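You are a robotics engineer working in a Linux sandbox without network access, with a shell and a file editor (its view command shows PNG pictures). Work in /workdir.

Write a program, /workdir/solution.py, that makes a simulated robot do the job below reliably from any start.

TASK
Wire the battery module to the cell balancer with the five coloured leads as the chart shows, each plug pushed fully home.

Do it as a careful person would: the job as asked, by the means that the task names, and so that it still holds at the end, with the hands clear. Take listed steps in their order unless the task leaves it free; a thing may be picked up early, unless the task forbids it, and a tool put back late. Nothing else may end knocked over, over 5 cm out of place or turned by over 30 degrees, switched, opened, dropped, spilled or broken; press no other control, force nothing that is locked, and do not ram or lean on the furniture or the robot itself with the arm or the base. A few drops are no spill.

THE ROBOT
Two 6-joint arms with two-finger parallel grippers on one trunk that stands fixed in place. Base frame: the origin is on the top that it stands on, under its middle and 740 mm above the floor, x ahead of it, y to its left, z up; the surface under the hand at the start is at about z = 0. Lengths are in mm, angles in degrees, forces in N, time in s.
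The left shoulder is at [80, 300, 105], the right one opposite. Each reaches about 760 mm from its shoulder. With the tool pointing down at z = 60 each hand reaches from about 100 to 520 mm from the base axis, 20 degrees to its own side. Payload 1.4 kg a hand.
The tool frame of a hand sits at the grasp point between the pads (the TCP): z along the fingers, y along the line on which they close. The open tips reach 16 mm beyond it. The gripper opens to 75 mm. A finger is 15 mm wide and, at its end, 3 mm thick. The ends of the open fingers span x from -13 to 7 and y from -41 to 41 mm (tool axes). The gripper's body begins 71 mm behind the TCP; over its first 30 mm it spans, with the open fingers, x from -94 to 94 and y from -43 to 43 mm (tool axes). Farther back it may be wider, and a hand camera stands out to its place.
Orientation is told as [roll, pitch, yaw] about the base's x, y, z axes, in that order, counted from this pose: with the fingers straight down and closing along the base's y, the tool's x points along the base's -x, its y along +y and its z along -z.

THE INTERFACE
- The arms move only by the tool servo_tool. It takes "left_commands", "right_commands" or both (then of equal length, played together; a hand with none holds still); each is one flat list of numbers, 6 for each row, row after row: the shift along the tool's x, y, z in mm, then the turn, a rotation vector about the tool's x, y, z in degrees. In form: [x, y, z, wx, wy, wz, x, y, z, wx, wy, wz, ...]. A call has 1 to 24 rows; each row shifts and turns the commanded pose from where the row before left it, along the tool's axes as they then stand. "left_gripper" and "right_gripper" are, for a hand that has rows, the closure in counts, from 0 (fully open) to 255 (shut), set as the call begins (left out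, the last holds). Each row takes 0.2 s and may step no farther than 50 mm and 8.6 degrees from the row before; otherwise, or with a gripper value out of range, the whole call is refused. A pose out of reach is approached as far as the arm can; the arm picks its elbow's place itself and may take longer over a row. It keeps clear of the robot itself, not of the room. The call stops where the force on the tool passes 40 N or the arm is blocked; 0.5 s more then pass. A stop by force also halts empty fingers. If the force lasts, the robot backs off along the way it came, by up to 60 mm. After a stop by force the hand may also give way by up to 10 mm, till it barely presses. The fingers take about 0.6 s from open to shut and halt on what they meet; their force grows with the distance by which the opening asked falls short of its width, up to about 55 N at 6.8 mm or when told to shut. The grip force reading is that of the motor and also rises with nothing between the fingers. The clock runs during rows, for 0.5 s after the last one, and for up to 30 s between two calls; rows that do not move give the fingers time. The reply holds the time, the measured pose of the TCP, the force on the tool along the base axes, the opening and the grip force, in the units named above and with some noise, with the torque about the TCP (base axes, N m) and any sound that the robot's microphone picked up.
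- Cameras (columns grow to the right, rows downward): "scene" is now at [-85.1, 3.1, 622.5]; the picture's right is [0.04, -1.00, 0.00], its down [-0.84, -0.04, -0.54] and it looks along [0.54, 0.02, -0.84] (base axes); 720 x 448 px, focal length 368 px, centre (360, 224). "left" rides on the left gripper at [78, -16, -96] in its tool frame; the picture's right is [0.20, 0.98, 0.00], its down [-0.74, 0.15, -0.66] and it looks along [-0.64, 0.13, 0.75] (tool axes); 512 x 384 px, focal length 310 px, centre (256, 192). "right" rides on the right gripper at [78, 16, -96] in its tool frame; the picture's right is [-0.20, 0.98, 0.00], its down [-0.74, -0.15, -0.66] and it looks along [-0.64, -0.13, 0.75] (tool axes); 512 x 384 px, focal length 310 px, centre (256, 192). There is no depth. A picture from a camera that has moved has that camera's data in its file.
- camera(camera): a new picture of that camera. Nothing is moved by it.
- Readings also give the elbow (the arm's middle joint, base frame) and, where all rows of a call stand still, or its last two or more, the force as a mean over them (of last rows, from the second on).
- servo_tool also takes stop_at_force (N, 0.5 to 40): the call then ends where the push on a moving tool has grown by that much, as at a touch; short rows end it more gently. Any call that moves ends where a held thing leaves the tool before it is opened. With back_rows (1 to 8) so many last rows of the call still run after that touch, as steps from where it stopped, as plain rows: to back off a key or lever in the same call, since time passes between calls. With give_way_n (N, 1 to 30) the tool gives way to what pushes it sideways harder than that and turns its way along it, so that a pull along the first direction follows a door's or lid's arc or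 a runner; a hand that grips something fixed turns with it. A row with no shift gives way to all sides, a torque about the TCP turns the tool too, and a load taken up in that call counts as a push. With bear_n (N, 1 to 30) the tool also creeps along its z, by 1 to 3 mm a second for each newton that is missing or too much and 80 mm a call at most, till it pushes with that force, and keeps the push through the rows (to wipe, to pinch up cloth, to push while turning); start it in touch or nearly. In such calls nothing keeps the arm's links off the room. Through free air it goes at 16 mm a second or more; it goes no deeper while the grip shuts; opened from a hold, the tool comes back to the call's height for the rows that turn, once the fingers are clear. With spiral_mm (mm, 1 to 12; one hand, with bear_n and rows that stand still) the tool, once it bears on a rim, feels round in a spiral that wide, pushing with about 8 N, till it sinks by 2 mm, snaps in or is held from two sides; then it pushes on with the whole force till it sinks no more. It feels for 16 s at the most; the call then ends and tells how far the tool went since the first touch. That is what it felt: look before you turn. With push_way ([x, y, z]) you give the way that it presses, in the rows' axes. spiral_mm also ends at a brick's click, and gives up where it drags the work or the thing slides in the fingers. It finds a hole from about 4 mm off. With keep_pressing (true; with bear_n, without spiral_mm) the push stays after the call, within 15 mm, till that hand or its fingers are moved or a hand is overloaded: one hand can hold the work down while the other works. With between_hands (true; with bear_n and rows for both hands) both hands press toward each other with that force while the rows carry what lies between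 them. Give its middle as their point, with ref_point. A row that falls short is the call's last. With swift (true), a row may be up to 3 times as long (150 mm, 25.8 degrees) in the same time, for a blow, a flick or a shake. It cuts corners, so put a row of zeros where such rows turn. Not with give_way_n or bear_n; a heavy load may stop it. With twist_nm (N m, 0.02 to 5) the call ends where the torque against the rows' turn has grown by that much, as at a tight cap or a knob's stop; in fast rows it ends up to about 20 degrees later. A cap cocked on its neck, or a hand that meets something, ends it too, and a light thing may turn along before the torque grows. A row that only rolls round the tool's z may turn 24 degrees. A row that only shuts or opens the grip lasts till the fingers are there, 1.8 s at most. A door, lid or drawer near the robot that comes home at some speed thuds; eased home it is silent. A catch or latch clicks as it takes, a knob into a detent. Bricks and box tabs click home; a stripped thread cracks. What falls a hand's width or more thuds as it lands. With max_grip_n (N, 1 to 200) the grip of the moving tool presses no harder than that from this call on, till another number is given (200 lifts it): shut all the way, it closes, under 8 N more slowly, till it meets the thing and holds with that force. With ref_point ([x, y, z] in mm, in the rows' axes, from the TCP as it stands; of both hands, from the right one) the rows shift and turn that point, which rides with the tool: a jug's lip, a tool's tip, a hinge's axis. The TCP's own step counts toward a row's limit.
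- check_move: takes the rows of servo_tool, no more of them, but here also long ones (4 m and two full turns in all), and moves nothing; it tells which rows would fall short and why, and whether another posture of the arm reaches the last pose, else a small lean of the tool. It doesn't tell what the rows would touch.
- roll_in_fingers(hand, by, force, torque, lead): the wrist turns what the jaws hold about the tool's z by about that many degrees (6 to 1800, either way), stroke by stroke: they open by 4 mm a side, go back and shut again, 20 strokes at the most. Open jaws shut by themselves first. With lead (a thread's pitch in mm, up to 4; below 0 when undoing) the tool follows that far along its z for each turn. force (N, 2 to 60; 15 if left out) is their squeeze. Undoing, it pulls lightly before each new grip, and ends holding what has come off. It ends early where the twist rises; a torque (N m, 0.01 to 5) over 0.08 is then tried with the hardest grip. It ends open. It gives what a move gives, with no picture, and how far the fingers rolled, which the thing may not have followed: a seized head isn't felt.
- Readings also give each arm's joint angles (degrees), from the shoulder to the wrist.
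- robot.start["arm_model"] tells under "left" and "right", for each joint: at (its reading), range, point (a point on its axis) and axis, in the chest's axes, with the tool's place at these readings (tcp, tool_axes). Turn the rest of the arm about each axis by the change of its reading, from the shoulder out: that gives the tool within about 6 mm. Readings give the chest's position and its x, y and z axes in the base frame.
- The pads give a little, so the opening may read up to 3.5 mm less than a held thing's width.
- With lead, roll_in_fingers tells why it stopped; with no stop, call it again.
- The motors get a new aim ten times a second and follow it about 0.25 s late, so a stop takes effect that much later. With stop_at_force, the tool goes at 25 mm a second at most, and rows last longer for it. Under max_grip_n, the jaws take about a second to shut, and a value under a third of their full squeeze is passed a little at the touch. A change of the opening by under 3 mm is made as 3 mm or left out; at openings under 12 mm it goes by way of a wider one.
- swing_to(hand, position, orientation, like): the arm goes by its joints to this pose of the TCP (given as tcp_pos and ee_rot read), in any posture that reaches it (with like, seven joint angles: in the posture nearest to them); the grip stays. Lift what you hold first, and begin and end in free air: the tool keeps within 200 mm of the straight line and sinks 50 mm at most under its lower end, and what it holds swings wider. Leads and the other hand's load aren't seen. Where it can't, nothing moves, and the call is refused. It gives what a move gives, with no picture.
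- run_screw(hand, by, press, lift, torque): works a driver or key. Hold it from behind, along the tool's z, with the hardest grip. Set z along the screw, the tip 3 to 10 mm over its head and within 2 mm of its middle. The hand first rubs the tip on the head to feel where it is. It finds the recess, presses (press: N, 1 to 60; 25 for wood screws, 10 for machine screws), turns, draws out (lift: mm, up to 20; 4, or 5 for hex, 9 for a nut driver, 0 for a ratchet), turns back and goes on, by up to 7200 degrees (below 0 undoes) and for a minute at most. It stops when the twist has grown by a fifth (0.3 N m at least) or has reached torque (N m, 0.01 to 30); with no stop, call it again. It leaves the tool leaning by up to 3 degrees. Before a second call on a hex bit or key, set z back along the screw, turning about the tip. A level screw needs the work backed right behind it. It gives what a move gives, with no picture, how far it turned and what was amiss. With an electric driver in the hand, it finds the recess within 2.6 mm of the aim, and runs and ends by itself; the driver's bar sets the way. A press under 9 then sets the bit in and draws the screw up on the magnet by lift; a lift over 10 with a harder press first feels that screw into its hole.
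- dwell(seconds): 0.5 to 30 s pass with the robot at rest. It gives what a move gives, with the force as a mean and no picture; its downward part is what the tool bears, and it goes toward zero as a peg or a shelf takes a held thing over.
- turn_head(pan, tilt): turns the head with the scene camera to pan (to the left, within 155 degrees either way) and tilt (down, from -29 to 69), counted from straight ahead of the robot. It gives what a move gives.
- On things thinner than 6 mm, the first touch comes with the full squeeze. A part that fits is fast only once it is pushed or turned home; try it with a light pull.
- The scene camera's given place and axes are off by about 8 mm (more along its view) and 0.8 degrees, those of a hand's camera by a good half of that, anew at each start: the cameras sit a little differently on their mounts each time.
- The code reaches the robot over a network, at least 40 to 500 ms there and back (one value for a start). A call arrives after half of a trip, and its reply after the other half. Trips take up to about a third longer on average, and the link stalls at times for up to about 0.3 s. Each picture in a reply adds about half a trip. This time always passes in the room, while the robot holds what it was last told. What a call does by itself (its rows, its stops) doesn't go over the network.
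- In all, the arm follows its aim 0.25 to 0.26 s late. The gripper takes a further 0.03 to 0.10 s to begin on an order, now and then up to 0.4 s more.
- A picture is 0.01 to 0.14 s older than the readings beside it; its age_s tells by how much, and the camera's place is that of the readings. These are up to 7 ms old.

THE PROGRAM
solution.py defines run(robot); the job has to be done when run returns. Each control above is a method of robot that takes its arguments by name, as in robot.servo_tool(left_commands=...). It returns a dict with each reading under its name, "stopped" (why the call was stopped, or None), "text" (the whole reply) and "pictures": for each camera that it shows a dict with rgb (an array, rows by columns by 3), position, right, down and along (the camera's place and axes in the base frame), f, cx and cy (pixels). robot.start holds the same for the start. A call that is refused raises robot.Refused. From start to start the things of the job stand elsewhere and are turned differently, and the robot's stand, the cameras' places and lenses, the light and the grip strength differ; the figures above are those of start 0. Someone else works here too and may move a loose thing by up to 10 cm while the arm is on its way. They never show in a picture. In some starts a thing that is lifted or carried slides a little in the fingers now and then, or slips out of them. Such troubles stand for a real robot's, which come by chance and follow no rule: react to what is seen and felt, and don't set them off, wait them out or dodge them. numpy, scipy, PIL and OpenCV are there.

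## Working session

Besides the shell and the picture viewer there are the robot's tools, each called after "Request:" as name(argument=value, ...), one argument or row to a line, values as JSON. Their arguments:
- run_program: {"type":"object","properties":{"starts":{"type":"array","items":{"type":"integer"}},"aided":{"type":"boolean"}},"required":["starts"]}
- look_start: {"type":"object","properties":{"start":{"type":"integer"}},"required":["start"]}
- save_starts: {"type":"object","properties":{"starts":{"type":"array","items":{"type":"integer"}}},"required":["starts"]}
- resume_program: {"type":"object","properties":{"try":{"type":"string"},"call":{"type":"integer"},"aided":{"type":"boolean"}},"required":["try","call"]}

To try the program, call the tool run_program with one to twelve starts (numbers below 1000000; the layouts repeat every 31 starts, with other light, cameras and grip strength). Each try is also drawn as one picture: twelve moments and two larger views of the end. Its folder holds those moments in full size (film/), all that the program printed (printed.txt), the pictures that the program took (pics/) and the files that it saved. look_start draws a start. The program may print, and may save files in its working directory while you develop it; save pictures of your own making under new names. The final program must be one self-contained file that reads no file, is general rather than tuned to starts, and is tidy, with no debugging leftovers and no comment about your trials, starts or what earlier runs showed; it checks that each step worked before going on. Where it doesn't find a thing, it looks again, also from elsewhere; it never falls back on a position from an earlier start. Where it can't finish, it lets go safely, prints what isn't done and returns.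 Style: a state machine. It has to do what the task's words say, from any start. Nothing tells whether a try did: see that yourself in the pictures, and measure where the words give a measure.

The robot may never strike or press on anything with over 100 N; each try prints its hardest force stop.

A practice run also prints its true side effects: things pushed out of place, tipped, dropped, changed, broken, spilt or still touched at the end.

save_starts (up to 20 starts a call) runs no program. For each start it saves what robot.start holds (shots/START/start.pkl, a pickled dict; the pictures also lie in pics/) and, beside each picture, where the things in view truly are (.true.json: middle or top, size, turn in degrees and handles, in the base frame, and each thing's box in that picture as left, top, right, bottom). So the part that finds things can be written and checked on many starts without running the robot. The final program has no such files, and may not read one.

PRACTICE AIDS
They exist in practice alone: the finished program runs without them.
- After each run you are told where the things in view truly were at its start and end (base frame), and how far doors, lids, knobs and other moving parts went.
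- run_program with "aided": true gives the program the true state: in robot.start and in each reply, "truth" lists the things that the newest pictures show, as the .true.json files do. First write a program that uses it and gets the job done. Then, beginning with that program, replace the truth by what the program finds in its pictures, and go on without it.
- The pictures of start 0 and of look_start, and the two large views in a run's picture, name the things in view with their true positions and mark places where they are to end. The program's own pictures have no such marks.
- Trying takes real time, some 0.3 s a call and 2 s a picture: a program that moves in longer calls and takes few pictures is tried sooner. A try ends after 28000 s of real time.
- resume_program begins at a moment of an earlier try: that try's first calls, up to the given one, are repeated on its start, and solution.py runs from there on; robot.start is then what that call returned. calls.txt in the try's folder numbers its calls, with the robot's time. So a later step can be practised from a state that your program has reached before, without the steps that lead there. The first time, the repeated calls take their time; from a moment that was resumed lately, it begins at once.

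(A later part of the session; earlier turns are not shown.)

```bash
cd /workdir && cat src/a_geometry.py src/b_sight.py
```

```text
"""Wire a battery module to a cell balancer with five banana leads, as the chart shows.

The program has four layers:
  geometry  shapes of the things, of the hands and of the arms,
  sight     one Gaussian belief about cameras, arms and things, fitted to edges in the pictures,
  motion    paths, fine moves and pushes for arms whose joints are soft and have friction,
  job       a state machine that takes the plugs one by one and pushes each home.

Lengths are in mm, angles in radians, forces in N. A pose is a 4 x 4 matrix. The frame of a plug
lies in the front of its barrel with x along the pin, that of a socket in its mouth with x inward,
that of a box under the middle of its front face with x inward.
"""
import contextlib
import copy
import functools
import itertools
import math
from collections import namedtuple

import cv2
import numpy as np
from numpy import radians
from numpy.linalg import inv, norm
from scipy.linalg import null_space
from scipy.optimize import nnls
from scipy.spatial.transform import Rotation

# ---------------------------------------------------------------- geometry

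X, Y, Z = np.eye(3)
HANDS = ("left", "right")
COLOURS = ("black", "red", "white", "yellow", "blue")
ROWS = range(len(COLOURS))

Box = namedtuple("Box", "width depth face_top top light_face socket_names")
BOXES = {
    "module": Box(198.2, 135, 98, 114, True, ("B-", "B1", "B2", "B3", "B+")),
    "balancer": Box(204.5, 150, 122.7, 122.7, False, ("COM", "1", "2", "3", "4")),
}
FOOT, SOCKET_HEIGHT, SOCKET_PITCH, DISC_RADIUS, HOLE_RADIUS = 1.9, 40, 34, 9.35, 2.2
PIN, BARREL, BOOT, PLUG_RADIUS, LEAD_SPAN = 18, 28, 9, 6, 270

FINGER_TIP = np.array([7.3, 0, 13.5])
FINGER_SLANT = -0.082
FINGER_STATIONS = np.array([0, 4, 10, 18, 26, 34, 42, 50, 58, 85])
FINGER_THICKNESS = np.array([2.2, 2.7, 3.4, 4.3, 5.0, 6.9, 9.7, 12.3, 14.9, 40])
FINGER_BREADTH = np.array([14.1, 18.2, 24.4, 30.9, 37.1, 43.3, 49.6, 55.9, 62.2, 85])
CAMERA_MIDDLE, CAMERA_HALF = np.array([93, 16, -108]), 12
GRIP_PLACE = -16
POSTS, POST_RADII = np.array([(10, 0), (60, 300), (60, -300)]), np.array([36, 66, 66])
ARM_PLATE, HEAD_PLATE = Box(234, 114, 22, 22, False, ()), Box(110, 110, 40, 40, False, ())
PLATES = ((ARM_PLATE, (3, 300)), (ARM_PLATE, (3, -300)), (HEAD_PLATE, (-45, 0)))


def turn(vector):
    return cv2.Rodrigues(np.asarray(vector, float))[0]


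def turn_of(matrix):
    return cv2.Rodrigues(np.ascontiguousarray(matrix))[0].ravel()


def pose(position=(0, 0, 0), rotation=np.eye(3)):
    result = np.eye(4)
    result[:3, :3], result[:3, 3] = rotation, position
    return result


def nudge(six):
    return pose(six[:3], turn(six[3:]))


def upright(x, y, heading, z=0):
    return pose((x, y, z), turn(heading * Z))


def heading_of(frame):
    return np.arctan2(frame[1, 0], frame[0, 0])


def apply(frame, points):
    return np.asarray(points) @ frame[:3, :3].T + frame[:3, 3]


def shifted(frame, vector):
    return pose(frame[:3, 3] + vector, frame[:3, :3])


def distance(a, b):
    return norm(a[:3, 3] - b[:3, 3])


def rolled(angle):
    return pose(rotation=turn(angle * X))


def grid(*axes):
    return np.stack(np.meshgrid(*axes, indexing="ij"), -1).reshape(-1, len(axes)).astype(float)


def tool_attitude(pitch):
    """Fingers down and closing along y, then swung forward by the pitch."""
    return turn(-pitch * Y) @ np.diag([-1.0, 1, -1])


def socket_in_box(row):
    return pose((0, (2 - row) * SOCKET_PITCH, SOCKET_HEIGHT))


def box_bounds(box):
    return np.array([0, -box.width / 2, 0]), np.array([box.depth, box.width / 2, box.top])


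def box_gap(box, frame, points):
    """Distance of each point from a box, negative inside it."""
    low, high = box_bounds(box)
    local = apply(inv(frame), points)
    beyond = np.maximum(low - local, local - high)
    return norm(np.maximum(beyond, 0), axis=-1) + np.minimum(beyond.max(-1), 0)


def hidden_by_box(box, frame, eye, points, margin=0):
    low, high = box_bounds(box)
    start = apply(inv(frame), eye)
    ray = apply(inv(frame), points) - start + 1e-9
    a, b = (low - margin - start) / ray, (high + margin - start) / ray
    enter, leave = np.minimum(a, b).max(-1), np.maximum(a, b).min(-1)
    return (enter < leave) & (enter < 1) & (leave > 0)


def on_finger(points):
    """From a finger's own axes, which start at its tip, to the tool frame."""
    return np.asarray(points, float) @ turn(FINGER_SLANT * Y).T + FINGER_TIP


def finger_points(width, side, breadth=FINGER_BREADTH, thickness=FINGER_THICKNESS):
    """Points on one finger in the tool frame, by station from the tip on."""
    return on_finger([[(-share * b, side * (width / 2 + t * (1 - 0.5 * share) * outer), -a)
                       for share in np.linspace(0, 1, 6) for outer in (0, 1)]
                      for a, t, b in zip(FINGER_STATIONS, thickness, breadth)])


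def body_points():
    return grid(np.linspace(-94, 20, 9), np.linspace(-43, 43, 7), (-68, -101))


def plug_points(front=PIN):
    return grid((front, -BARREL - BOOT), (-PLUG_RADIUS, PLUG_RADIUS), (-PLUG_RADIUS, PLUG_RADIUS))


def grip_on_plug(pitch, lean=0.0, width=2 * PLUG_RADIUS):
    """The tool in the frame of a lying plug: the fingertips beside the barrel and down on the table."""
    attitude, up = turn(lean * X) @ tool_attitude(pitch), turn(lean * X) @ Z
    tips = np.vstack([finger_points(width, side)[0] for side in (-1, 1)]) @ attitude.T
    return pose((GRIP_PLACE - tips[:, 0].mean()) * X - (PLUG_RADIUS + tips[:, 2].min()) / up[2] * up, attitude)


@functools.cache
def hand_points(hand, width):
    """Points on the outside of a hand, in its tool frame."""
    hull = (FINGER_BREADTH[0] + 1.27 * np.minimum(FINGER_STATIONS, 70), FINGER_THICKNESS[0] + 0.22 * FINGER_STATIONS)
    fingers = [finger_points(width, side, *hull).reshape(-1, 3) for side in (-1, 1)]
    camera = CAMERA_MIDDLE * (1, -1 if hand == "left" else 1, 1) + CAMERA_HALF * grid(*[(-1, 1)] * 3)
    wrist = grid((-40, 0, 40), (-40, 0, 40), (-125, -150, -200))
    return np.vstack([*fingers, body_points(), camera, wrist])


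class Chain:
    """Kinematics of one six-joint arm."""
    JOINTS = [0, 1, 3, 4, 5, 6]
    TURN_WEIGHT = np.array([1, 1, 1, 200, 200, 200.0])

    def __init__(self, start, hand):
        model, chest = start["arm_model"][hand], np.array(start["chest position"])
        self.rest = radians(model["at"])[self.JOINTS]
        self.limits = radians(model["range"])[self.JOINTS]
        self.points = np.array(model["point"])[self.JOINTS] + chest
        axes = np.array(model["axis"], float)[self.JOINTS]
        self.axes = axes / norm(axes, axis=1, keepdims=True)
        self.tool = pose(model["tcp"] + chest, Rotation.from_matrix(np.transpose(model["tool_axes"])).as_matrix())

    def links(self, q):
        """The tool's pose, and a point and the axis of each joint."""
        rotation, shift = np.eye(3), np.zeros(3)
        points, axes = np.empty((6, 3)), np.empty((6, 3))
        for i in range(6):
            points[i], axes[i] = rotation @ self.points[i] + shift, rotation @ self.axes[i]
            rotation = rotation @ turn(self.axes[i] * (q[i] - self.rest[i]))
            shift = points[i] - rotation @ self.points[i]
        return pose(shift, rotation) @ self.tool, points, axes

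    def forward(self, q):
        return self.links(q)[0]

    def jacobian(self, q, point=(0, 0, 0)):
        tool, points, axes = self.links(q)
        return np.vstack([np.cross(axes, apply(tool, point) - points).T, axes.T])

    def solve(self, target, seed=None, margin=0.0, offset=0.0):
        """Joint angles which, with the offset added, give a pose of the tool; None if it is out of reach."""
        if seed is None:
            wrist = apply(target, (0, 0, -180)) - self.points[0]
            bearing = np.arctan2(wrist[1], wrist[0])
            twist = np.arctan2(target[0, 1], target[1, 1]) + bearing
            seed = [-bearing, 0.3, 1.9, 0.7, np.pi / 2, np.angle(np.exp(1j * twist))]
        low, high = self.limits[:, 0] + margin, self.limits[:, 1] - margin
        q = np.clip(seed, low, high)
        for _ in range(25):
            tool = self.forward(q + offset)
            error = np.r_[target[:3, 3] - tool[:3, 3], turn_of(target[:3, :3] @ tool[:3, :3].T)] * self.TURN_WEIGHT
            if norm(error) < 0.03:
                return q
            jacobian = self.jacobian(q + offset) * self.TURN_WEIGHT[:, None]
            step = np.linalg.solve(jacobian.T @ jacobian + 25 * np.eye(6), jacobian.T @ error)
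            q = np.clip(q + step * min(1, 0.5 / np.abs(step).max()), low, high)
        return None


# ---------------------------------------------------------------- sight

GAMMA, BLUR_GAMMA = 2.2, 1.5
CHART_BEHIND = 265
TABLE_COLOUR = np.array([0.555, 1.0, 0.8], np.float32)
# Hue and strength of the leads in the plane (red, blue) from which the table's colour is taken out.
LEAD_TINTS = {"red": (0.02, 2.2), "yellow": (-0.44, 3.0), "white": (0.49, 3.0), "blue": (1.57, 1.5)}

# Points of an outline, the way along it and out of it, and the colour channel and its outward slope there.
Outline = namedtuple("Outline", "points along outward channel slope")
Sighting = namedtuple("Sighting", "merit frame")


def ramp(values, zero, one):
    return np.clip((values - zero) / (one - zero), 0, 1)


def sample(image, pixels):
    flat = pixels.reshape(-1, 2).astype(np.float32)
    rows = np.resize(flat, (len(flat) // 1024 + 1, 1024, 2))
    values = cv2.remap(image, rows, None, cv2.INTER_LINEAR).reshape(-1, *image.shape[2:])
    return values[:len(flat)].reshape(pixels.shape[:-1] + image.shape[2:])


def outline_part(points, along, outward, channel, slope):
    count = len(points)
    return Outline(np.asarray(points, float), np.broadcast_to(along, (count, 3)), np.broadcast_to(outward, (count, 3)),
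                   np.full(count, channel), np.full(count, slope))


def joined(parts):
    return Outline(*map(np.concatenate, zip(*parts)))


def ring(centre, radius, count, channel, slope):
    angles = (np.arange(count) + 0.5) * 2 * np.pi / count
    outward = np.outer(np.cos(angles), Y) + np.outer(np.sin(angles), Z)
    return outline_part(centre + radius * outward, np.cross(X, outward), outward, channel, slope)


def selected(outline, mask):
    return Outline(*(field[mask] for field in outline))


def face_outline(box, free_rows):
    shade = 1 if box.light_face else -1
    across, up = np.linspace(-0.47, 0.47, 30) * box.width, np.linspace(0.08, 0.92, 10) * box.face_top
    parts = [outline_part(grid(0, across, FOOT), Y, -Z, "green", 1),
             outline_part(grid(0, across[::2], box.face_top), Y, Z, "light", 1)]
    parts += [outline_part(grid(0, side * box.width / 2, up), Z, side * Y, "light", -shade) for side in (-1, 1)]
    parts += [ring(socket_in_box(row)[:3, 3], DISC_RADIUS, 20, "light", shade) for row in ROWS]
    parts += [ring(socket_in_box(row)[:3, 3], HOLE_RADIUS, 8, "light", 1) for row in free_rows]
    return joined(parts)


def finger_outline(width):
    """The silhouette of the wide open fingers as the hand's camera sees it."""
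    back = np.arange(1.5, 57, 1.5)
    thickness = np.interp(back, FINGER_STATIONS, FINGER_THICKNESS)
    breadth = np.interp(back, FINGER_STATIONS, FINGER_BREADTH)
    parts = []
    for side in (-1, 1):
        inner = np.c_[0 * back, np.full(len(back), side * width / 2), -back]
        for points, outward in ((inner + np.outer(thickness, side * Y), side * Y), ((inner - np.outer(breadth, X))[back < 45], -X),
                                (grid(0, side * (width / 2 + np.array([0.7, 1.1, 1.5])), 0), Z)):
            points = on_finger(points)
            parts.append(outline_part(points, np.gradient(points, axis=0), outward, "light", 1))
    return joined(parts)


def plug_outline(colour, eye):
    """The silhouette of a barrel and its boot as seen from a point in the plug's frame."""
    bearing = np.arctan2(eye[2], eye[1])
    spread = np.arccos(min(1, PLUG_RADIUS / norm(eye[1:])))
    parts = []
    for x in (0, -BARREL):
        rim = ring(x * X, PLUG_RADIUS, 36, colour, -1)
        near_side = rim.outward @ eye > PLUG_RADIUS
        end_seen = eye[0] > 0 if x == 0 else eye[0] < -BARREL
        toward_cable = np.abs(rim.outward @ (0, np.cos(bearing), np.sin(bearing))) > 0.88
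        way = np.tile(X if x == 0 else -X, (36, 1))
        oblique = norm(eye[1:]) > 0.5 * abs(eye[0])
        parts.append(selected(rim._replace(outward=way if oblique else rim.outward),
                              (near_side != end_seen) & ~(toward_cable & ((x < 0) or oblique))))
    for angle in (bearing - spread, bearing + spread):
        outward = np.array([0, np.cos(angle), np.sin(angle)])
        parts.append(outline_part(grid(np.linspace(2 - BARREL, -2, 10), 0, 0) + PLUG_RADIUS * outward, X, outward, colour, -1))
    return joined(parts)


class Belief:
    """Named blocks of numbers with one joint Gaussian spread."""

    def __init__(self):
        self.slots, self.mean, self.cov = {}, np.zeros(0), np.zeros((0, 0))

    def __getitem__(self, name):
        return self.mean[self.slots[name]]

    def reset(self, name, sigma, mean=0):
        if name not in self.slots:
            self.slots[name] = len(self.mean) + np.arange(len(sigma))
            self.mean, self.cov = np.pad(self.mean, (0, len(sigma))), np.pad(self.cov, (0, len(sigma)))
        slot = self.slots[name]
        self.mean[slot], self.cov[slot], self.cov[:, slot] = mean, 0, 0
        self.loosen(name, sigma)

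    def loosen(self, name, sigma):
        self.cov[self.slots[name], self.slots[name]] += np.square(sigma)


class View:
    """One picture, its colour channels, and where its camera stood according to the belief."""

    def __init__(self, picture, blocks, camera, tool=None):
        self.blocks, self.camera, self.tool = blocks, camera, tool
        self.focal, self.centre = picture["f"], np.array([picture["cx"], picture["cy"]]) - 0.5
        rgb = cv2.GaussianBlur(picture["rgb"].astype(np.float32), (0, 0), 0.7)
        table = rgb[(rgb[..., 1] > 1.3 * rgb[..., 0]) & (rgb[..., 1] > 1.05 * rgb[..., 2]) & (rgb[..., 1] > 70)]
        rgb *= TABLE_COLOUR / (np.median(table, 0) if len(table) > 3000 else 135 * TABLE_COLOUR)
        self.blend, self.linear = rgb ** BLUR_GAMMA, rgb ** GAMMA
        r, g, b = np.moveaxis(rgb, -1, 0)
        total = r + g + b + 0.3
        light, green = np.log(total / 3 + 0.08), 4 * (g - 0.7 * r - 0.3 * b) / total
        self.channels = {
            "light": light, "green": green,
            "red": 2 * (r - np.maximum(g, b)) / total,
            "yellow": 2.5 * (np.minimum(r, g) - b) / total,
            "blue": 3 * (b - np.maximum(r, g)) / total,
            "white": np.log(rgb.min(-1) + 0.2),
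            "black": -0.5 * light - green,
        }
        self.free = np.zeros(r.shape, np.uint8)
        self.free[3:-3, 3:-3] = 1
        self.free_of_fixtures = self.free

    def likeness(self, name):
        """How much each pixel looks like a surface of that colour, from 0 to 1."""
< truncated lines 357-366 >
..."""Mark the convex hull of some points as hiding what lies behind it."""
        local = apply(inv(self.camera()) @ frame, points)
        pixels = self.project(np.asarray(points)[local[:, 2] > 10], frame)
        if len(pixels) > 2:
            hull = cv2.convexHull(np.round(pixels).astype(np.int32))
            cv2.fillConvexPoly(self.free, hull, 0)
            cv2.polylines(self.free, [hull], True, 0, max(1, 2 * margin))

    def shows(self, points, frame=np.eye(4)):
        return sample(self.free, self.project(points, frame)) > 0

    def trace(self, outline, frame):
        """Where an outline falls in the picture, and its outward normals there."""
        pixels = self.project(outline.points, frame)
        along = self.project(outline.points + 0.3 * outline.along, frame) - pixels
        normals = along[:, ::-1] * (1, -1) / (norm(along, axis=1, keepdims=True) + 1e-9)
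        outward = self.project(outline.points + 0.3 * outline.outward, frame) - pixels
        return pixels, normals * np.sign((outward * normals).sum(1, keepdims=True))

    def edges(self, outline, pixels, normals, reach):
        """The offset of the best edge along each normal, and whether there is one.

        A colour channel picks the edge. Plain contrast then places it, since the channels favour one side of a blurred edge.
        """
        steps = np.arange(-reach - 2.5, reach + 2.51, 0.5)
        probes = pixels[:, None] + normals[:, None] * steps[:, None]
        values, colours = np.zeros(probes.shape[:2]), sample(self.blend, probes)
        for name in set(outline.channel):
            values[outline.channel == name] = sample(self.channels[name], probes[outline.channel == name])
        slopes, steps = (values[:, 2:] - values[:, :-2]) * outline.slope[:, None], steps[1:-1]
        contrast, each = norm(colours[:, 2:] - colours[:, :-2], axis=-1), np.arange(len(pixels))
        chosen = np.argmax((slopes * np.exp(-0.5 * (steps / reach) ** 2))[:, 4:-4], 1) + 4
        peak = np.argmax(contrast * (np.abs(np.arange(len(steps)) - chosen[:, None]) <= 3) * (slopes > 0), 1).clip(1, len(steps) - 2)
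        a, b, c = (contrast[each, peak + k] for k in (-1, 0, 1))
        fine = np.clip(0.25 * (a - c) / np.minimum(a - 2 * b + c, -1e-6), -0.25, 0.25)
        return steps[peak] + fine, (b >= a) & (b >= c) & (slopes[each, chosen] > 0.03)

    def edge_directions(self, names):
        fields = []
        for name in names:
            smooth = cv2.GaussianBlur(self.channels[name], (0, 0), 1.3)
            slope = np.dstack([cv2.Sobel(smooth, -1, 1, 0), cv2.Sobel(smooth, -1, 0, 1)]) / 8
            fields.append(slope / np.sqrt((slope ** 2).sum(-1, keepdims=True) + 0.02 ** 2))
        return np.array(fields)


class Fit:
    """Corrects the belief so that an outline, carried by a believed frame, lies on the edges of a picture."""

    def __init__(self, belief, view, outline, frame, blocks):
        self.belief, self.view, self.outline, self.frame = belief, view, outline, frame
        self.slots = np.concatenate([belief.slots[name] for name in view.blocks + blocks])
        self.prior, self.cov = belief.mean.copy(), belief.cov[np.ix_(self.slots, self.slots)]
        self.hits, self.gain = 0.0, None

    def linearised(self):
        pixels, normals = self.view.trace(self.outline, self.frame())
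        columns = []
        for slot in self.slots:
            self.belief.mean[slot] += 1e-4
            columns.append((self.view.project(self.outline.points, self.frame()) - pixels) / 1e-4)
            self.belief.mean[slot] -= 1e-4
        return pixels, normals, np.stack(columns, -1)

    def step(self, jacobian, misses, weights):
        moved = (self.belief.mean - self.prior)[self.slots]
        weighted = jacobian.T * weights
        self.gain = inv(np.eye(len(self.slots)) + weighted @ jacobian @ self.cov)
        self.information = self.gain @ weighted @ jacobian
        pull = self.gain @ weighted @ (misses + jacobian @ moved)
        self.belief.mean = self.prior + self.belief.cov[:, self.slots] @ pull

    def search(self):
        """Try shifts of the outline, in several shapes that the belief allows, and adopt the best."""
        pixels, normals, jacobian = self.linearised()
        values, vectors = np.linalg.eigh(self.cov)
        root = vectors * np.sqrt(np.maximum(values, 0))
        shift = jacobian.mean(0) @ root
        spread = norm(shift, axis=1)
        if spread.max() < 1.5:
            return
        modes, sizes, _ = np.linalg.svd(((jacobian - jacobian.mean(0)) @ root).reshape(-1, len(root)), full_matrices=False)
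        levels = [np.linspace(-2, 2, min(7, 2 * int(size / len(pixels) ** 0.5 / 1.2) + 1) + 2)[1:-1] * 1.3 * size for size in sizes[:3]]
        du, dv = (np.arange(-int(s * 1.5 + 1), int(s * 1.5 + 2)) * 2 for s in np.minimum(spread, 22))
        penalty = 0.012 * ((du / spread[0]) ** 2 + (dv[:, None] / spread[1]) ** 2)
        names, channel = np.unique(self.outline.channel, return_inverse=True)
        fields = self.view.edge_directions(names)
        best, found = -np.inf, pixels
        for amounts in itertools.product(*levels):
            shape = pixels + (modes[:, :3] @ amounts).reshape(-1, 2)
            u, v = np.round(shape).astype(int).T
            met = fields[channel[:, None, None], np.clip(v[:, None, None] + dv[:, None], 0, fields.shape[1] - 1),
                         np.clip(u[:, None, None] + du, 0, fields.shape[2] - 1)]
            score = np.einsum("nvuk,nk->vu", met, normals * self.outline.slope[:, None]) / len(shape) - penalty
            if score.max() > best:
                row, column = np.unravel_index(score.argmax(), score.shape)
                best, found = score.max(), shape + (du[column], dv[row])
        for _ in range(2):
            self.step(jacobian.reshape(-1, len(root)), (found - pixels).ravel(), np.full(pixels.size, 5 / len(pixels)))
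            pixels, normals, jacobian = self.linearised()

    def run(self, least_hits):
        """Fit, and keep the result if at least that share of the outline has met an edge."""
        if len(self.outline.points) < 10:
            return False
        self.search()
        for reach in (4, 3, 2, 1.5, 1.5):
            pixels, normals, jacobian = self.linearised()
            misses, found = self.view.edges(self.outline, pixels, normals, reach)
            weights = found / (1 + (3 * misses / reach) ** 2) * min(4, 150 / len(pixels))
            self.step(np.einsum("nk,nkj->nj", normals, jacobian), misses, weights)
        self.hits = np.mean(found & (np.abs(misses) < 0.8))
        if self.hits < least_hits:
            self.belief.mean = self.prior
            return False
        across = self.belief.cov[:, self.slots]
        cov = self.belief.cov - across @ self.information @ across.T
        self.belief.cov = (cov + cov.T) / 2
        return True


def search_box(view, box):
    """Roughly where a box stands, from the colours of its face, its top and the table before it."""
    across = np.linspace(-0.45, 0.45, 8) * box.width
    parts = [(grid(0, across, np.array([0.12, 0.85]) * box.face_top), "white" if box.light_face else "black", 1),
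             (grid((15, 110), across, box.top), "blue" if box.light_face else "white", 1),
             (grid(0, (-0.58 * box.width, 0.58 * box.width), np.linspace(10, 90, 4)), "white" if box.light_face else "black", -0.4),
             (grid((15, 60, 110), (-0.58 * box.width, 0.58 * box.width), box.top), "blue" if box.light_face else "white", -0.4),
             (grid(-10, across, 0), "green", 1)]
    maps = {name: cv2.blur(view.likeness(name), (3, 3)) for _, name, _ in parts}
    places = grid(np.arange(240, 660, 8), np.arange(-400, 400, 8), 0)
    best = (-np.inf, None)
    for heading in radians(np.arange(-66, 67, 6)):
        score = sum(weight * sample(maps[name], view.project(places[:, None] + points @ turn(heading * Z).T)).mean(1)
                    for points, name, weight in parts)
        if score.max() > best[0]:
            best = (score.max(), (*places[score.argmax(), :2], heading))
    return best[1] if best[0] > 1.5 else None


class TopView:
    """A part of the table as one picture shows it, drawn from straight above."""
    CELL = 2

    def __init__(self, view, boxes, low, high):
        self.view = view
        self.axes = [np.arange(a, b, self.CELL) for a, b in zip(low, high)]
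        self.points = grid(*self.axes, PLUG_RADIUS).reshape(len(self.axes[0]), -1, 3)
        self.pixels = view.project(self.points)
        self.seen, self.shaded = view.shows(self.points), np.zeros(self.points.shape[:2], bool)
        for name, frame in boxes.items():
            self.seen &= ~hidden_by_box(BOXES[name], frame, view.camera()[:3, 3], self.points, 2)
            self.shaded |= box_gap(BOXES[name], frame, self.points) < 14
        self.table = sample(view.likeness("green"), self.pixels) * self.seen

    def layer(self, colour):
        """The share of each cell that a lead of that colour covers."""
        r, g, b = (sample(np.ascontiguousarray(self.view.linear[..., k]), self.pixels) for k in range(3))
        tint = r - g * TABLE_COLOUR[0] ** GAMMA + 1j * (b - g * TABLE_COLOUR[2] ** GAMMA)
        if colour == "black":
            around = cv2.medianBlur(np.clip(np.where(self.seen, g, 1) * 128, 1, 255).astype(np.uint8), 19) / 128
            return ramp(g / around, 0.9, 0.3).astype(np.float32) * ramp(np.abs(tint), 0.5, 0.25) * self.seen
        hue, strength = LEAD_TINTS[colour]
        tolerance = 0.6 if colour == "blue" else 0.22
        return (ramp(np.abs(tint), 0.15, strength) * ramp(np.abs(np.angle(tint) - hue), 1.3 * tolerance, 0.7 * tolerance) * self.seen).astype(np.float32)

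    def read(self, layer, points):
        return sample(layer, ((points[..., :2] - self.points[0, 0, :2]) / self.CELL)[..., ::-1])

    def clutter(self, points):
        return 1 - self.read(self.table, points).mean()

    def plugs(self, colour):
        """The plugs of one colour, best first: each a short thick bar with a cable at one end."""
        layer = self.layer(colour)
        offsets = grid(*[np.arange(-12, 13) * self.CELL] * 2).reshape(25, 25, 2)
        headings, scores = radians(np.arange(0, 180, 7.5)), []
        for heading in headings:
            along, aside = np.moveaxis(np.abs(offsets @ turn(heading * Z)[:2, :2]), -1, 0)
            barrel = ramp(along, 15, 13) * ramp(aside, 6, 4)
            border = ramp(along, 23, 21) * ramp(aside, 15, 13) * np.where(along < 17, ramp(aside, 8, 10), ramp(aside, 4, 6))
            scores.append(cv2.filter2D(layer, -1, barrel / barrel.sum() - 1.3 * border / border.sum()))
        best, which = np.max(scores, 0), np.argmax(scores, 0)
        best *= (cv2.blur(self.table, (17, 17)) > 0.3) & ~(self.shaded & (colour == "black"))
        found = []
        while best.max() > 0.55 and len(found) < 4:
            cell = np.unravel_index(best.argmax(), best.shape)
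            middle, heading = self.points[cell], headings[which[cell]]
            (ahead, _), (behind, way) = sorted((self.cable_behind(layer, middle, h), h) for h in (heading, heading - np.pi))
            merit = best[cell] + 0.5 * min(behind - ahead, 0.4) - 0.2
            if behind > 0.15 and merit > 0.5:
                found.append(Sighting(merit, upright(*middle[:2], way, PLUG_RADIUS) @ pose(BARREL / 2 * X)))
            along, aside = np.moveaxis(np.abs((self.points - middle) @ turn(heading * Z))[..., :2], -1, 0)
            best[(along < 30) & (aside < 10)] = 0
        return sorted(found, key=lambda sighting: -sighting.merit)

    def trace(self, colour, plug, length=150, step=10):
        """Frames on the cable behind a plug, one for each step for as long as it can be followed."""
        layer, place, heading = self.layer(colour), apply(plug, -(BARREL + BOOT) * X), heading_of(plug)
        frames = []
        for _ in range(length // step):
            headings = heading + np.linspace(-0.5, 0.5, 11)
            ways = np.c_[np.cos(headings), np.sin(headings), 0 * headings]
            cover = self.read(layer, place - np.linspace(0.5, 2, 7)[:, None, None] * step * ways).mean(0)
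            best = np.argmax(cover - 0.05 * np.abs(headings - heading))
            place, heading = place - step * ways[best], headings[best]
            if cover[best] < 0.08 and self.read(self.seen.astype(np.float32), place[None])[0] > 0.5:
                break
            frames.append(upright(*place[:2], heading, PLUG_RADIUS))
        return frames

    def cable_behind(self, layer, middle, heading):
        radii, angles = np.arange(18, 56, 3), heading + np.pi + np.linspace(-0.4, 0.4, 15)
        fan = middle[:2] + radii[:, None, None] * np.c_[np.cos(angles), np.sin(angles)]
        hidden = 1 - self.read(self.seen.astype(np.float32), fan)
        return np.maximum(self.read(layer, fan), 0.25 * hidden).max(1).mean()


def read_chart(view, balancer):
    """The row of each colour on the chart behind the boxes, from the top; None if its bars can't be made out."""
    plane = grid(CHART_BEHIND, np.arange(-300, 500, 2), np.arange(400, 40, -1)).reshape(400, 360, 3)
    channels = {colour: view.channels[colour] for colour in ("yellow", "blue", "red")}
    channels["black"] = -0.5 * view.channels["light"] - 2 * np.maximum(np.max(list(channels.values()), 0), 0)

    def bars(channel, pixels):
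        strength = sample(channel, pixels)
        above_ground = strength[:, 12:-12] - np.maximum(strength[:, :-24], strength[:, 24:])
        return cv2.erode(cv2.blur(above_ground, (3, 5)), np.ones((45, 1)))

    slanted = [view.project(plane + slope * (plane[..., 1:2] - 100) * Z, balancer) for slope in np.linspace(-0.2, 0.2, 9)]
    pixels = max(slanted, key=lambda pixels: sum(bars(channels[colour], pixels).max() for colour in ("yellow", "blue", "red")))
    column = bars(channels["yellow"], pixels).max(1).argmax()
    near = slice(max(column - 25, 0), column + 25)
    profiles = {colour: bars(channel, pixels)[near].max(0) for colour, channel in channels.items()}
    top = min(profile.argmax() for profile in profiles.values())
    pitch = np.diff(sorted(profile.argmax() for profile in profiles.values())).min()
    places = {colour: (profile.argmax() - top) / max(pitch, 1) for colour, profile in profiles.items()}
    faint = min(map(max, profiles.values())) < 0.15 or profiles["black"].max() < 0.3
    uneven = pitch < 20 or any(abs(place - round(place)) > 0.4 or place > 4.5 for place in places.values())
    if faint or uneven or pixels[column, 0, 1] < 0:
        return None
    rows = {colour: round(place) for colour, place in places.items()}
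    borders = np.median(np.abs(np.diff(sample(view.channels["light"], pixels)[near], axis=1)), 0)[12:]
    free = [row for row in range(max(rows.values()) - 4, 5) if row not in rows.values()]
    rows["white"] = max(free, key=lambda row: borders[np.abs(np.arange(len(borders)) - top - row * pitch) < 8].sum())
    return {colour: row - min(rows.values()) for colour, row in rows.items()}
```

```bash
cd /workdir && sed -n 134,152p src/b_sight.py && cat src/c_world.py src/d_motion.py
```

```text
        self.free[3:-3, 3:-3] = 1
        self.free_of_fixtures = self.free

    def likeness(self, name):
        """How much each pixel looks like a surface of that colour, from 0 to 1."""
        channel, zero, one = {"green": ("green", 0.2, 0.4), "white": ("white", -0.1, 0.25),
                              "blue": ("blue", 0, 0.4), "black": ("light", -0.2, -0.5)}[name]
        return ramp(self.channels[channel], zero, one)

    def project(self, points, frame=np.eye(4)):
        local = apply(inv(self.camera()) @ frame, points)
        return np.where(local[..., 2:] > 1, local[..., :2] / np.maximum(local[..., 2:], 1) * self.focal + self.centre, -99)

    def cover(self, points, frame=np.eye(4), margin=3):
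        """Mark the convex hull of some points as hiding what lies behind it."""
        local = apply(inv(self.camera()) @ frame, points)
        pixels = self.project(np.asarray(points)[local[:, 2] > 10], frame)
        if len(pixels) > 2:
            hull = cv2.convexHull(np.round(pixels).astype(np.int32))
class World:
    """What is known about the cameras, the true places of the hands, the boxes and the plug at hand."""
    # Spreads of a plug's pose about its grip place: when first seen and by how much it may have moved, on the table and in the hand.
    LYING, NUDGED = (8, 6, 0.6, 0, 0.03, 0.15), (3, 3, 0, 0, 0, 0.1)
    HELD, CREEPING, SLIPPED = (1.2, 0.15, 0.8, 0, 0.025, 0.005), (0.3, 0, 0.2, 0, 0.008, 0.001), (4, 0, 2.5, 0, 0.2, 0)
    IN_SOCKET = (4, 0.3, 0.3, 0, 0.02, 0.02)
    BOX_SHOVED, GEAR_PLAY = (6, 6, 0.05), radians([0.2, 0, 0, 0, 0, 0])

    def __init__(self, robot):
        self.robot, self.belief = robot, Belief()
        self.chains = {hand: Chain(robot.start, hand) for hand in HANDS}
        self.readings = robot.start
        self.mounts = {hand: inv(self.read_pose(hand)) @ self.given_pose(robot.start["pictures"][hand]) for hand in HANDS}
        self.last_seen_from = {hand: self.joints(hand) for hand in HANDS}
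        self.belief.reset("scene eye", [7, 7, 12] + [0.014] * 3)
        for hand in HANDS:
            self.belief.reset(hand + " joints", radians([1.5, 1.2, 1.2, 2, 2, 2]))
            self.belief.reset(hand + " eye", [4, 4, 5] + [0.007] * 3)
        self.seated = {name: set() for name in BOXES}
        self.plug_colour, self.plug_base, self.holder = None, np.eye(4), None

    @staticmethod
    def given_pose(picture):
        axes = np.transpose([picture[key] for key in ("right", "down", "along")])
        return pose(picture["position"], Rotation.from_matrix(axes).as_matrix())

    def read_pose(self, hand):
        attitude = Rotation.from_euler("xyz", self.readings[hand + "_ee_rot"], degrees=True).as_matrix()
        return pose(self.readings[hand + "_tcp_pos"], attitude @ tool_attitude(0))

    def joints(self, hand, tool=None):
        rough = radians(self.readings[hand + "_joint angles"])[Chain.JOINTS]
        fine = self.chains[hand].solve(self.read_pose(hand) if tool is None else tool, rough, -0.1)
        return rough if fine is None else fine

    def tool(self, hand, q=None):
        """The true pose of a tool at these joint readings, or at the present ones."""
        return self.chains[hand].forward((self.joints(hand) if q is None else q) + self.belief[hand + " joints"])

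    def width(self, hand):
        return self.readings[hand + "_width"]

    def box(self, name):
        return upright(*self.belief[name])

    def boxes(self):
        return {name: self.box(name) for name in BOXES if name in self.belief.slots}

    def socket(self, name, row):
        return self.box(name) @ socket_in_box(row)

    def plug(self):
        """The plug at hand: in the base frame while it lies, in the tool frame while it is held."""
        return self.plug_base @ pose(GRIP_PLACE * X) @ nudge(self.belief["plug"]) @ pose(-GRIP_PLACE * X)

    def expect_plug(self, colour, frame, spread, holder=None):
        self.plug_colour, self.plug_base, self.holder = colour, frame, holder
        self.belief.reset("plug", spread)

    def scene_view(self, picture=None):
        picture = picture or self.robot.camera(camera="scene")["pictures"]["scene"]
        given, belief = self.given_pose(picture), self.belief
        belief.reset("sway", [1.5] * 3 + [0.002] * 3)
        view = View(picture, ["scene eye", "sway"], lambda: given @ nudge(belief["scene eye"] + belief["sway"]))
        for hand in HANDS:
            self.cover_arm(view, hand)
        self.cover_fixtures(view)
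        return view

    def cover_arm(self, view, hand):
        q = self.joints(hand) + self.belief[hand + " joints"]
        tool, points, _ = self.chains[hand].links(q)
        corners = grid(*[(-42, 42)] * 3)
        for a, b in itertools.pairwise(points):
            view.cover(np.vstack([a + corners, b + corners]))
        view.cover(hand_points(hand, self.width(hand)), tool)

    def hand_view(self, hand):
        picture = self.robot.camera(camera=hand)["pictures"][hand]
        belief, mount = self.belief, self.mounts[hand]
        q = self.joints(hand, self.given_pose(picture) @ inv(mount))
        belief.loosen(hand + " joints", 0.006 * np.sqrt(np.abs(q - self.last_seen_from[hand]) + 0.01) + self.GEAR_PLAY)
        self.last_seen_from[hand] = q
        belief.reset("sway", [0.15] * 3 + [0.0007] * 3)

        def tool():
            return self.tool(hand, q)

        view = View(picture, [hand + " joints", hand + " eye", "sway"],
                    lambda: tool() @ mount @ nudge(belief[hand + " eye"] + belief["sway"]), tool)
        for side in (-1, 1):
            points = finger_points(self.width(hand), side)
            view.cover(points[:5].reshape(-1, 3), tool())
            view.cover(points[4:].reshape(-1, 3), tool())
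        view.cover(body_points(), tool())
        self.cover_arm(view, HANDS[1 - HANDS.index(hand)])
        self.cover_fixtures(view)
        if self.holder == hand:
            self.fit_held_plug(view)
            view.cover(plug_points(), tool() @ self.plug(), 1)
        return view

    def fit_fingers(self, hand):
        """Find how a camera sits on its mount from the open fingers in its picture."""
        view, fingers = self.hand_view(hand), finger_outline(self.width(hand))
        return Fit(self.belief, view, fingers, view.tool, []).run(0.55)

    def seated_plugs(self):
        return [self.socket(name, row) for name, rows in self.seated.items() for row in rows]

    def cover_fixtures(self, view):
        for plate, place in PLATES:
            view.cover(grid(*np.transpose(box_bounds(plate))), upright(*place, 0), 6)
        view.free_of_fixtures = view.free.copy()
        for frame in self.seated_plugs():
            view.cover(plug_points(0), frame, 1)

    def insist(self, fit, block, spread):
        """Fit a thing where it is believed to be; failing that, allow that it has moved, if the picture is clear about it."""
        if fit(0.5):
            return True
        cov = self.belief.cov.copy()
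        self.belief.loosen(block, spread)
        if fit(0.62):
            return True
        self.belief.cov = cov
        return False

    def fit_box(self, view, name, least_hits=0.45):
        """Whether the face of a box could be fitted; None if too little of it is in sight."""
        frame, eye = self.box(name), view.camera()[:3, 3]
        outline = face_outline(BOXES[name], set(ROWS) - self.seated[name])
        visible = view.shows(outline.points, frame) & (apply(inv(frame), eye)[0] < -0.3 * norm(eye - frame[:3, 3]))
        for other, place in self.boxes().items():
            if other != name:
                visible &= ~hidden_by_box(BOXES[other], place, eye, apply(frame, outline.points), 1)
        if visible.sum() < 50:
            return None
        return Fit(self.belief, view, selected(outline, visible), lambda: self.box(name), [name]).run(least_hits)

    def find_box(self, view, name):
        """Follow a box where it is believed to be, else search the whole picture for it."""
        if name in self.belief.slots and self.fit_box(view, name):
            return True
        place = search_box(view, BOXES[name])
        if place is None:
            return False
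        self.belief.reset(name, (8, 8, 0.06), place)
        return self.fit_box(view, name)

    def fit_plug(self, view, frame, wanted, least_hits):
        """Fit the plug at hand. Gloss and blur change how thick it looks, so its girth is fitted too."""
        belief = self.belief
        belief.reset("girth", [0.04])
        outline = plug_outline(self.plug_colour, apply(inv(frame()), view.camera()[:3, 3]))
        return Fit(belief, view, selected(outline, wanted(outline)), lambda: frame() * (1 + belief["girth"] * np.array([0, 1, 1, 0])),
                   ["plug", "girth"]).run(least_hits)

    def fit_loose_plug(self, view, least_hits=0.5):
        return self.fit_plug(view, self.plug, lambda outline: view.shows(outline.points, self.plug()), least_hits)

    def fit_held_plug(self, view):
        def frame():
            return view.tool() @ self.plug()

        def clear_of_fingers(outline):
            return np.abs(view.trace(outline, frame())[1][:, 1]) > 0.6

        self.belief.loosen("plug", self.CREEPING)
        return self.insist(lambda least_hits: self.fit_plug(view, frame, clear_of_fingers, least_hits + 0.1), "plug", self.SLIPPED)

    def plug_gap(self, view, colour, socket):
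        """How far a plug stands out of its socket; None if it can't be made out there."""
        view = copy.copy(view)
        view.free = view.free_of_fixtures
        for guess in (0, 7, 14):
            self.expect_plug(colour, socket @ pose(-guess * X), self.IN_SOCKET)
            if self.fit_loose_plug(view, 0.6):
                return -(inv(socket) @ self.plug())[0, 3]
        return None


# ---------------------------------------------------------------- motion

SHUT = 255


class Setback(Exception):
    """A step did not work."""


class HeldBack(Setback):
    """A lead keeps the hand from following."""


def closure_for(width):
    return int(round((74.9 - width) * 3.39))


class Arm:
    """One arm. Its joints are springs with friction: each trails its aim by some slack, and bends under load."""
    SLACK = radians([0.25, 0.47, 0.55, 0.7, 0.48, 0.3])
    STIFFNESS = 1000.0 * np.array([80, 80, 80, 10, 10, 10])
    MOST_BEND = radians(27)
    LEAST_ELBOW, LEAST_REACH = radians(18), 260
    DETOURS = ((45, 0), (90, 0), (0, 170), (45, 170), (100, 190), (-50, 190))
    RUN_UP, MOST_LAG = radians(0.5), 22
    STEERING_WEIGHT = np.array([1, 1, 1, 15, 15, 15.0])
    ROW_SHIFT, ROW_TURN, ROWS_PER_CALL = 45, radians(8), 24

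    def __init__(self, world, hand):
        self.world, self.hand, self.chain = world, hand, world.chains[hand]
        self.side = 1 if hand == "left" else -1
        self.aim, self.slack, self.way = self.joints(), self.SLACK.copy(), np.zeros(6)
        self.heard_snap = False

    def joints(self):
        return self.world.joints(self.hand)

    def tool(self, q=None):
        return self.world.tool(self.hand, q)

    def width(self):
        return self.world.width(self.hand)

    def solve(self, target, seed=None, margin=radians(1.5)):
        return self.chain.solve(target, seed, margin, self.world.belief[self.hand + " joints"])

    def parked(self):
        bearing = self.side * radians(55)
        return self.solve(upright(60, self.side * 300, bearing) @ pose((230, 0, 170), tool_attitude(radians(25))))

    def clearance(self, q, width):
        """The least gap between the hand, with what it holds, and the boxes, their plugs or the robot's own stand."""
        points = hand_points(self.hand, round(width))
        if self.world.holder == self.hand:
            points = np.vstack([points, apply(self.world.plug(), plug_points())])
        points = apply(self.tool(q), points)
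        gaps = [box_gap(BOXES[name], frame, points).min() for name, frame in self.world.boxes().items()]
        gaps += [box_gap(plate, upright(*place, 0), points).min() for plate, place in PLATES]
        for frame in self.world.seated_plugs():
            local = apply(inv(frame), points)
            gaps.append(norm(local - np.outer(np.clip(local[:, 0], -BARREL, 0), X), axis=1).min() - PLUG_RADIUS + 3)
        return min(gaps + [(norm(points[:, None, :2] - POSTS, axis=-1) - POST_RADII).min()])

    def reaches(self, target, width, gap=6):
        """A posture for a pose that is well within reach and clear of things, or None."""
        q = self.solve(target, margin=radians(4))
        return q if q is not None and q[2] > self.LEAST_ELBOW and self.clearance(q, width) > gap else None

    def rows_between(self, a, b):
        step = inv(self.chain.forward(a)) @ self.chain.forward(b)
        return max(norm(step[:3, 3]) / self.ROW_SHIFT, norm(turn_of(step[:3, :3])) / self.ROW_TURN)

    def line(self, a, b):
        """Joint angles that ease the tool from one posture to another, straight except where that leads too near the shoulder."""
        axis = self.chain.points[0] * (1, 1, 0)
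        start, end = (self.tool(q)[:3, 3] - axis for q in (a, b))
        least = min(self.LEAST_REACH, norm(start[:2]), norm(end[:2]))
        path = []
        for share in np.linspace(0, 1, int(1.6 * self.rows_between(a, b)) + 3)[1:-1]:
            share = share * share * (3 - 2 * share)
            q, place = a + share * (b - a), start + share * (end - start)
            place[:2] *= max(1, least / norm(place[:2]))
            even = self.solve(pose(axis + place, self.tool(q)[:3, :3]), q, 0)
            path.append(q if even is None else even)
        return path + [b]

    def raised(self, tool, rise, seed=None):
        """A pose above the given one, drawn toward the shoulder as far as the arm's length asks for."""
        homeward = (self.chain.points[0] - tool[:3, 3]) * (1, 1, 0)
        for length in (0, 15, 30, 50):
            target = shifted(tool, rise * Z + length * homeward / norm(homeward))
            q = self.solve(target, self.joints() if seed is None else seed)
            if q is not None and q[2] > self.LEAST_ELBOW:
                break
        return target

    def path(self, stops):
        return [q for a, b in itertools.pairwise([self.joints()] + stops) for q in self.line(a, b)]

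    def detours(self, q):
        """Ways out of a posture, by rising and drawing back from the boxes, each with its length."""
        tool, back = self.tool(q), -self.world.box("balancer")[:3, 0]
        yield 0, []
        for length, height in self.DETOURS:
            place = self.raised(shifted(tool, length * back), max(height - tool[2, 3], 0), q)
            via = self.solve(place, q)
            if via is not None and distance(place, tool) > 10:
                yield distance(place, tool), [via]

    def route(self, goal, width):
        """A path to the goal: the shortest that keeps well clear of things, else the one that keeps clearest, or None."""
        ends = (self.joints(), goal)
        gaps = [self.clearance(q, width) for q in ends]
        best, widest = None, min(gaps + [4]) - 3
        for (_, first), (_, last) in sorted(itertools.product(*map(self.detours, ends)), key=lambda pair: pair[0][0] + pair[1][0]):
            path = self.path(first + last + [goal])
            along = np.linspace(0, len(path) - 1, len(path))
            wanted = np.minimum(18, np.minimum(gaps[0] - 2 + 1.5 * along, gaps[1] - 2 + 1.5 * along[::-1]))
            met = np.array([self.clearance(q, width) for q in path])
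            if all(met > wanted):
                return path
            if met.min() > widest:
                best, widest = path, met.min()
        return best

    def send(self, aims, closure=None):
        """Command a row of aims, then rest for a moment. Tells whether the robot played it all."""
        rows = []
        for a, b in itertools.pairwise([self.aim] + aims):
            frames = [self.chain.forward(q) for q in np.linspace(a, b, int(1.05 * self.rows_between(a, b)) + 2)]
            steps = [inv(here) @ there for here, there in itertools.pairwise(frames)]
            rows += [np.r_[step[:3, 3], np.degrees(turn_of(step[:3, :3]))] for step in steps]
            self.aim = b
        rows.append(np.zeros(6))
        for first in range(0, len(rows), self.ROWS_PER_CALL):
            order = {self.hand + "_commands": np.ravel(rows[first:first + self.ROWS_PER_CALL]).tolist()}
            if closure is not None:
                order[self.hand + "_gripper"] = closure
            reply = self.world.readings = self.world.robot.servo_tool(**order)
            self.heard_snap |= "snap" in str(reply.get("heard"))
            if reply["stopped"] or "out of reach" in reply["text"]:
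                self.aim, self.way = self.joints(), np.zeros(6)
                return False
        return True

    def follow(self, path, closure=None, free=True):
        """Move along a path, leading each joint by its slack; in free air, learn from where the joints end up."""
        mark, way_before = self.joints(), self.way
        lead, aims = self.aim - mark if free else self.way * self.slack, []
        for q in path:
            moves = np.abs(q - mark) > radians(0.06)
            self.way, mark = np.where(moves, np.sign(q - mark), self.way), np.where(moves, q, mark)
            lead = np.where(moves, self.way * self.slack, lead)
            aims.append(q + lead)
        if not self.send(aims, closure):
            raise Setback("the arm was stopped")
        if free:
            if distance(self.tool(), self.tool(path[-1])) > self.MOST_LAG:
                raise HeldBack("the hand is held back")
            short = path[-1] - self.joints()
            turned = (self.way * way_before < 0) & (len(path) < 4)
            self.slack = np.clip(self.slack + 0.2 * turned * self.way * short, 0.6 * self.SLACK, 1.5 * self.SLACK)
            self.aim = self.aim - short + np.clip(0.4 * short, -radians(0.15), radians(0.15))

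    def near(self, target, seed=None):
        q = self.solve(target, self.joints() if seed is None else seed, 0)
        if q is None:
            raise Setback("a pose is out of reach")
        return q

    def move(self, *targets, closure=None, free=True):
        self.follow(self.path([self.near(target) for target in targets]), closure, free=free)

    def travel(self, goal, width=None):
        path = None if goal is None else self.route(goal, width or self.width())
        if path is None:
            raise Setback("there is no clear way")
        self.follow(path, width and closure_for(width))

    def steering(self, q, point):
        """How each joint shifts a point of the tool and turns the tool, the turn weighted as a length."""
        return self.chain.jacobian(q + self.world.belief[self.hand + " joints"], point) * self.STEERING_WEIGHT[:, None]

    def run_up(self, target, onward, point):
        """Go to a pose in such a way that the joints can creep on from there, and steer a little, without turning back."""
        q = self.near(target)
        steering = self.steering(q, point)
        wishes = [20 * onward] + [5 * onward + 1.5 * side * across for across in null_space([onward]).T for side in (-1, 1)]
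        way = min(grid(*[(-1, 1)] * 6), key=lambda way: sum(nnls(steering * way, np.r_[wish, 0, 0, 0])[1] for wish in wishes))
        self.follow(self.path([q - way * self.RUN_UP]) + [q - share * way * self.RUN_UP for share in (1, 0.5, 0)])

    def creep(self, point, *targets):
        """Bring a point of the tool exactly to its places, in small steps for which no joint turns back through its slack."""
        q, path = self.joints(), []
        self.aim = q + self.way * self.slack
        for target in targets:
            start, length = q, distance(self.tool(q), target)
            for _ in range(2):
                tool, steering = self.tool(q), self.steering(q, point)
                wish = np.r_[apply(target, point) - apply(tool, point), turn_of(target[:3, :3] @ tool[:3, :3].T)] * self.STEERING_WEIGHT
                q = start + self.way * nnls(steering * self.way, wish + steering @ (q - start))[0]
            path += list(np.linspace(start, q, int(length / 3) + 2)[1:])
        if not self.send([q + self.way * self.slack for q in path]):
            raise Setback("the arm was stopped")

    def felt(self):
        return norm(self.world.readings[self.hand + "_contact_force"])

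    def grip(self, closure):
        self.send([self.aim] * 3, closure)

    def bend(self, q, force, point):
        """How far the joints' aims have to lie ahead for a point of the tool to push with this force."""
        return self.steering(q, point)[:3].T @ force / self.STIFFNESS

    def share_allowed(self, q, bend):
        """How many times a bend fits into what the joints can take."""
        room = np.where(bend > 0, self.chain.limits[:, 1] - q, q - self.chain.limits[:, 0]) - radians(2)
        return (np.clip(room, 0, self.MOST_BEND) / (np.abs(bend) + 1e-9)).min()

    def strength(self, q, way, point):
        """The greatest force with which a point of the tool can push that way."""
        return self.share_allowed(q, self.bend(q, way, point))

    def push(self, target, force, point):
        """Hold the tool at a pose while a point of it pushes. Tells whether that went without a stop."""
        q, now = self.near(target), self.joints()
        bend = q + self.way * self.slack + self.bend(q, force, point) - now
        return self.send([now + bend * min(1, self.share_allowed(now, bend))])

    def relax(self):
        self.send([self.joints()])
        self.way = np.zeros(6)
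```

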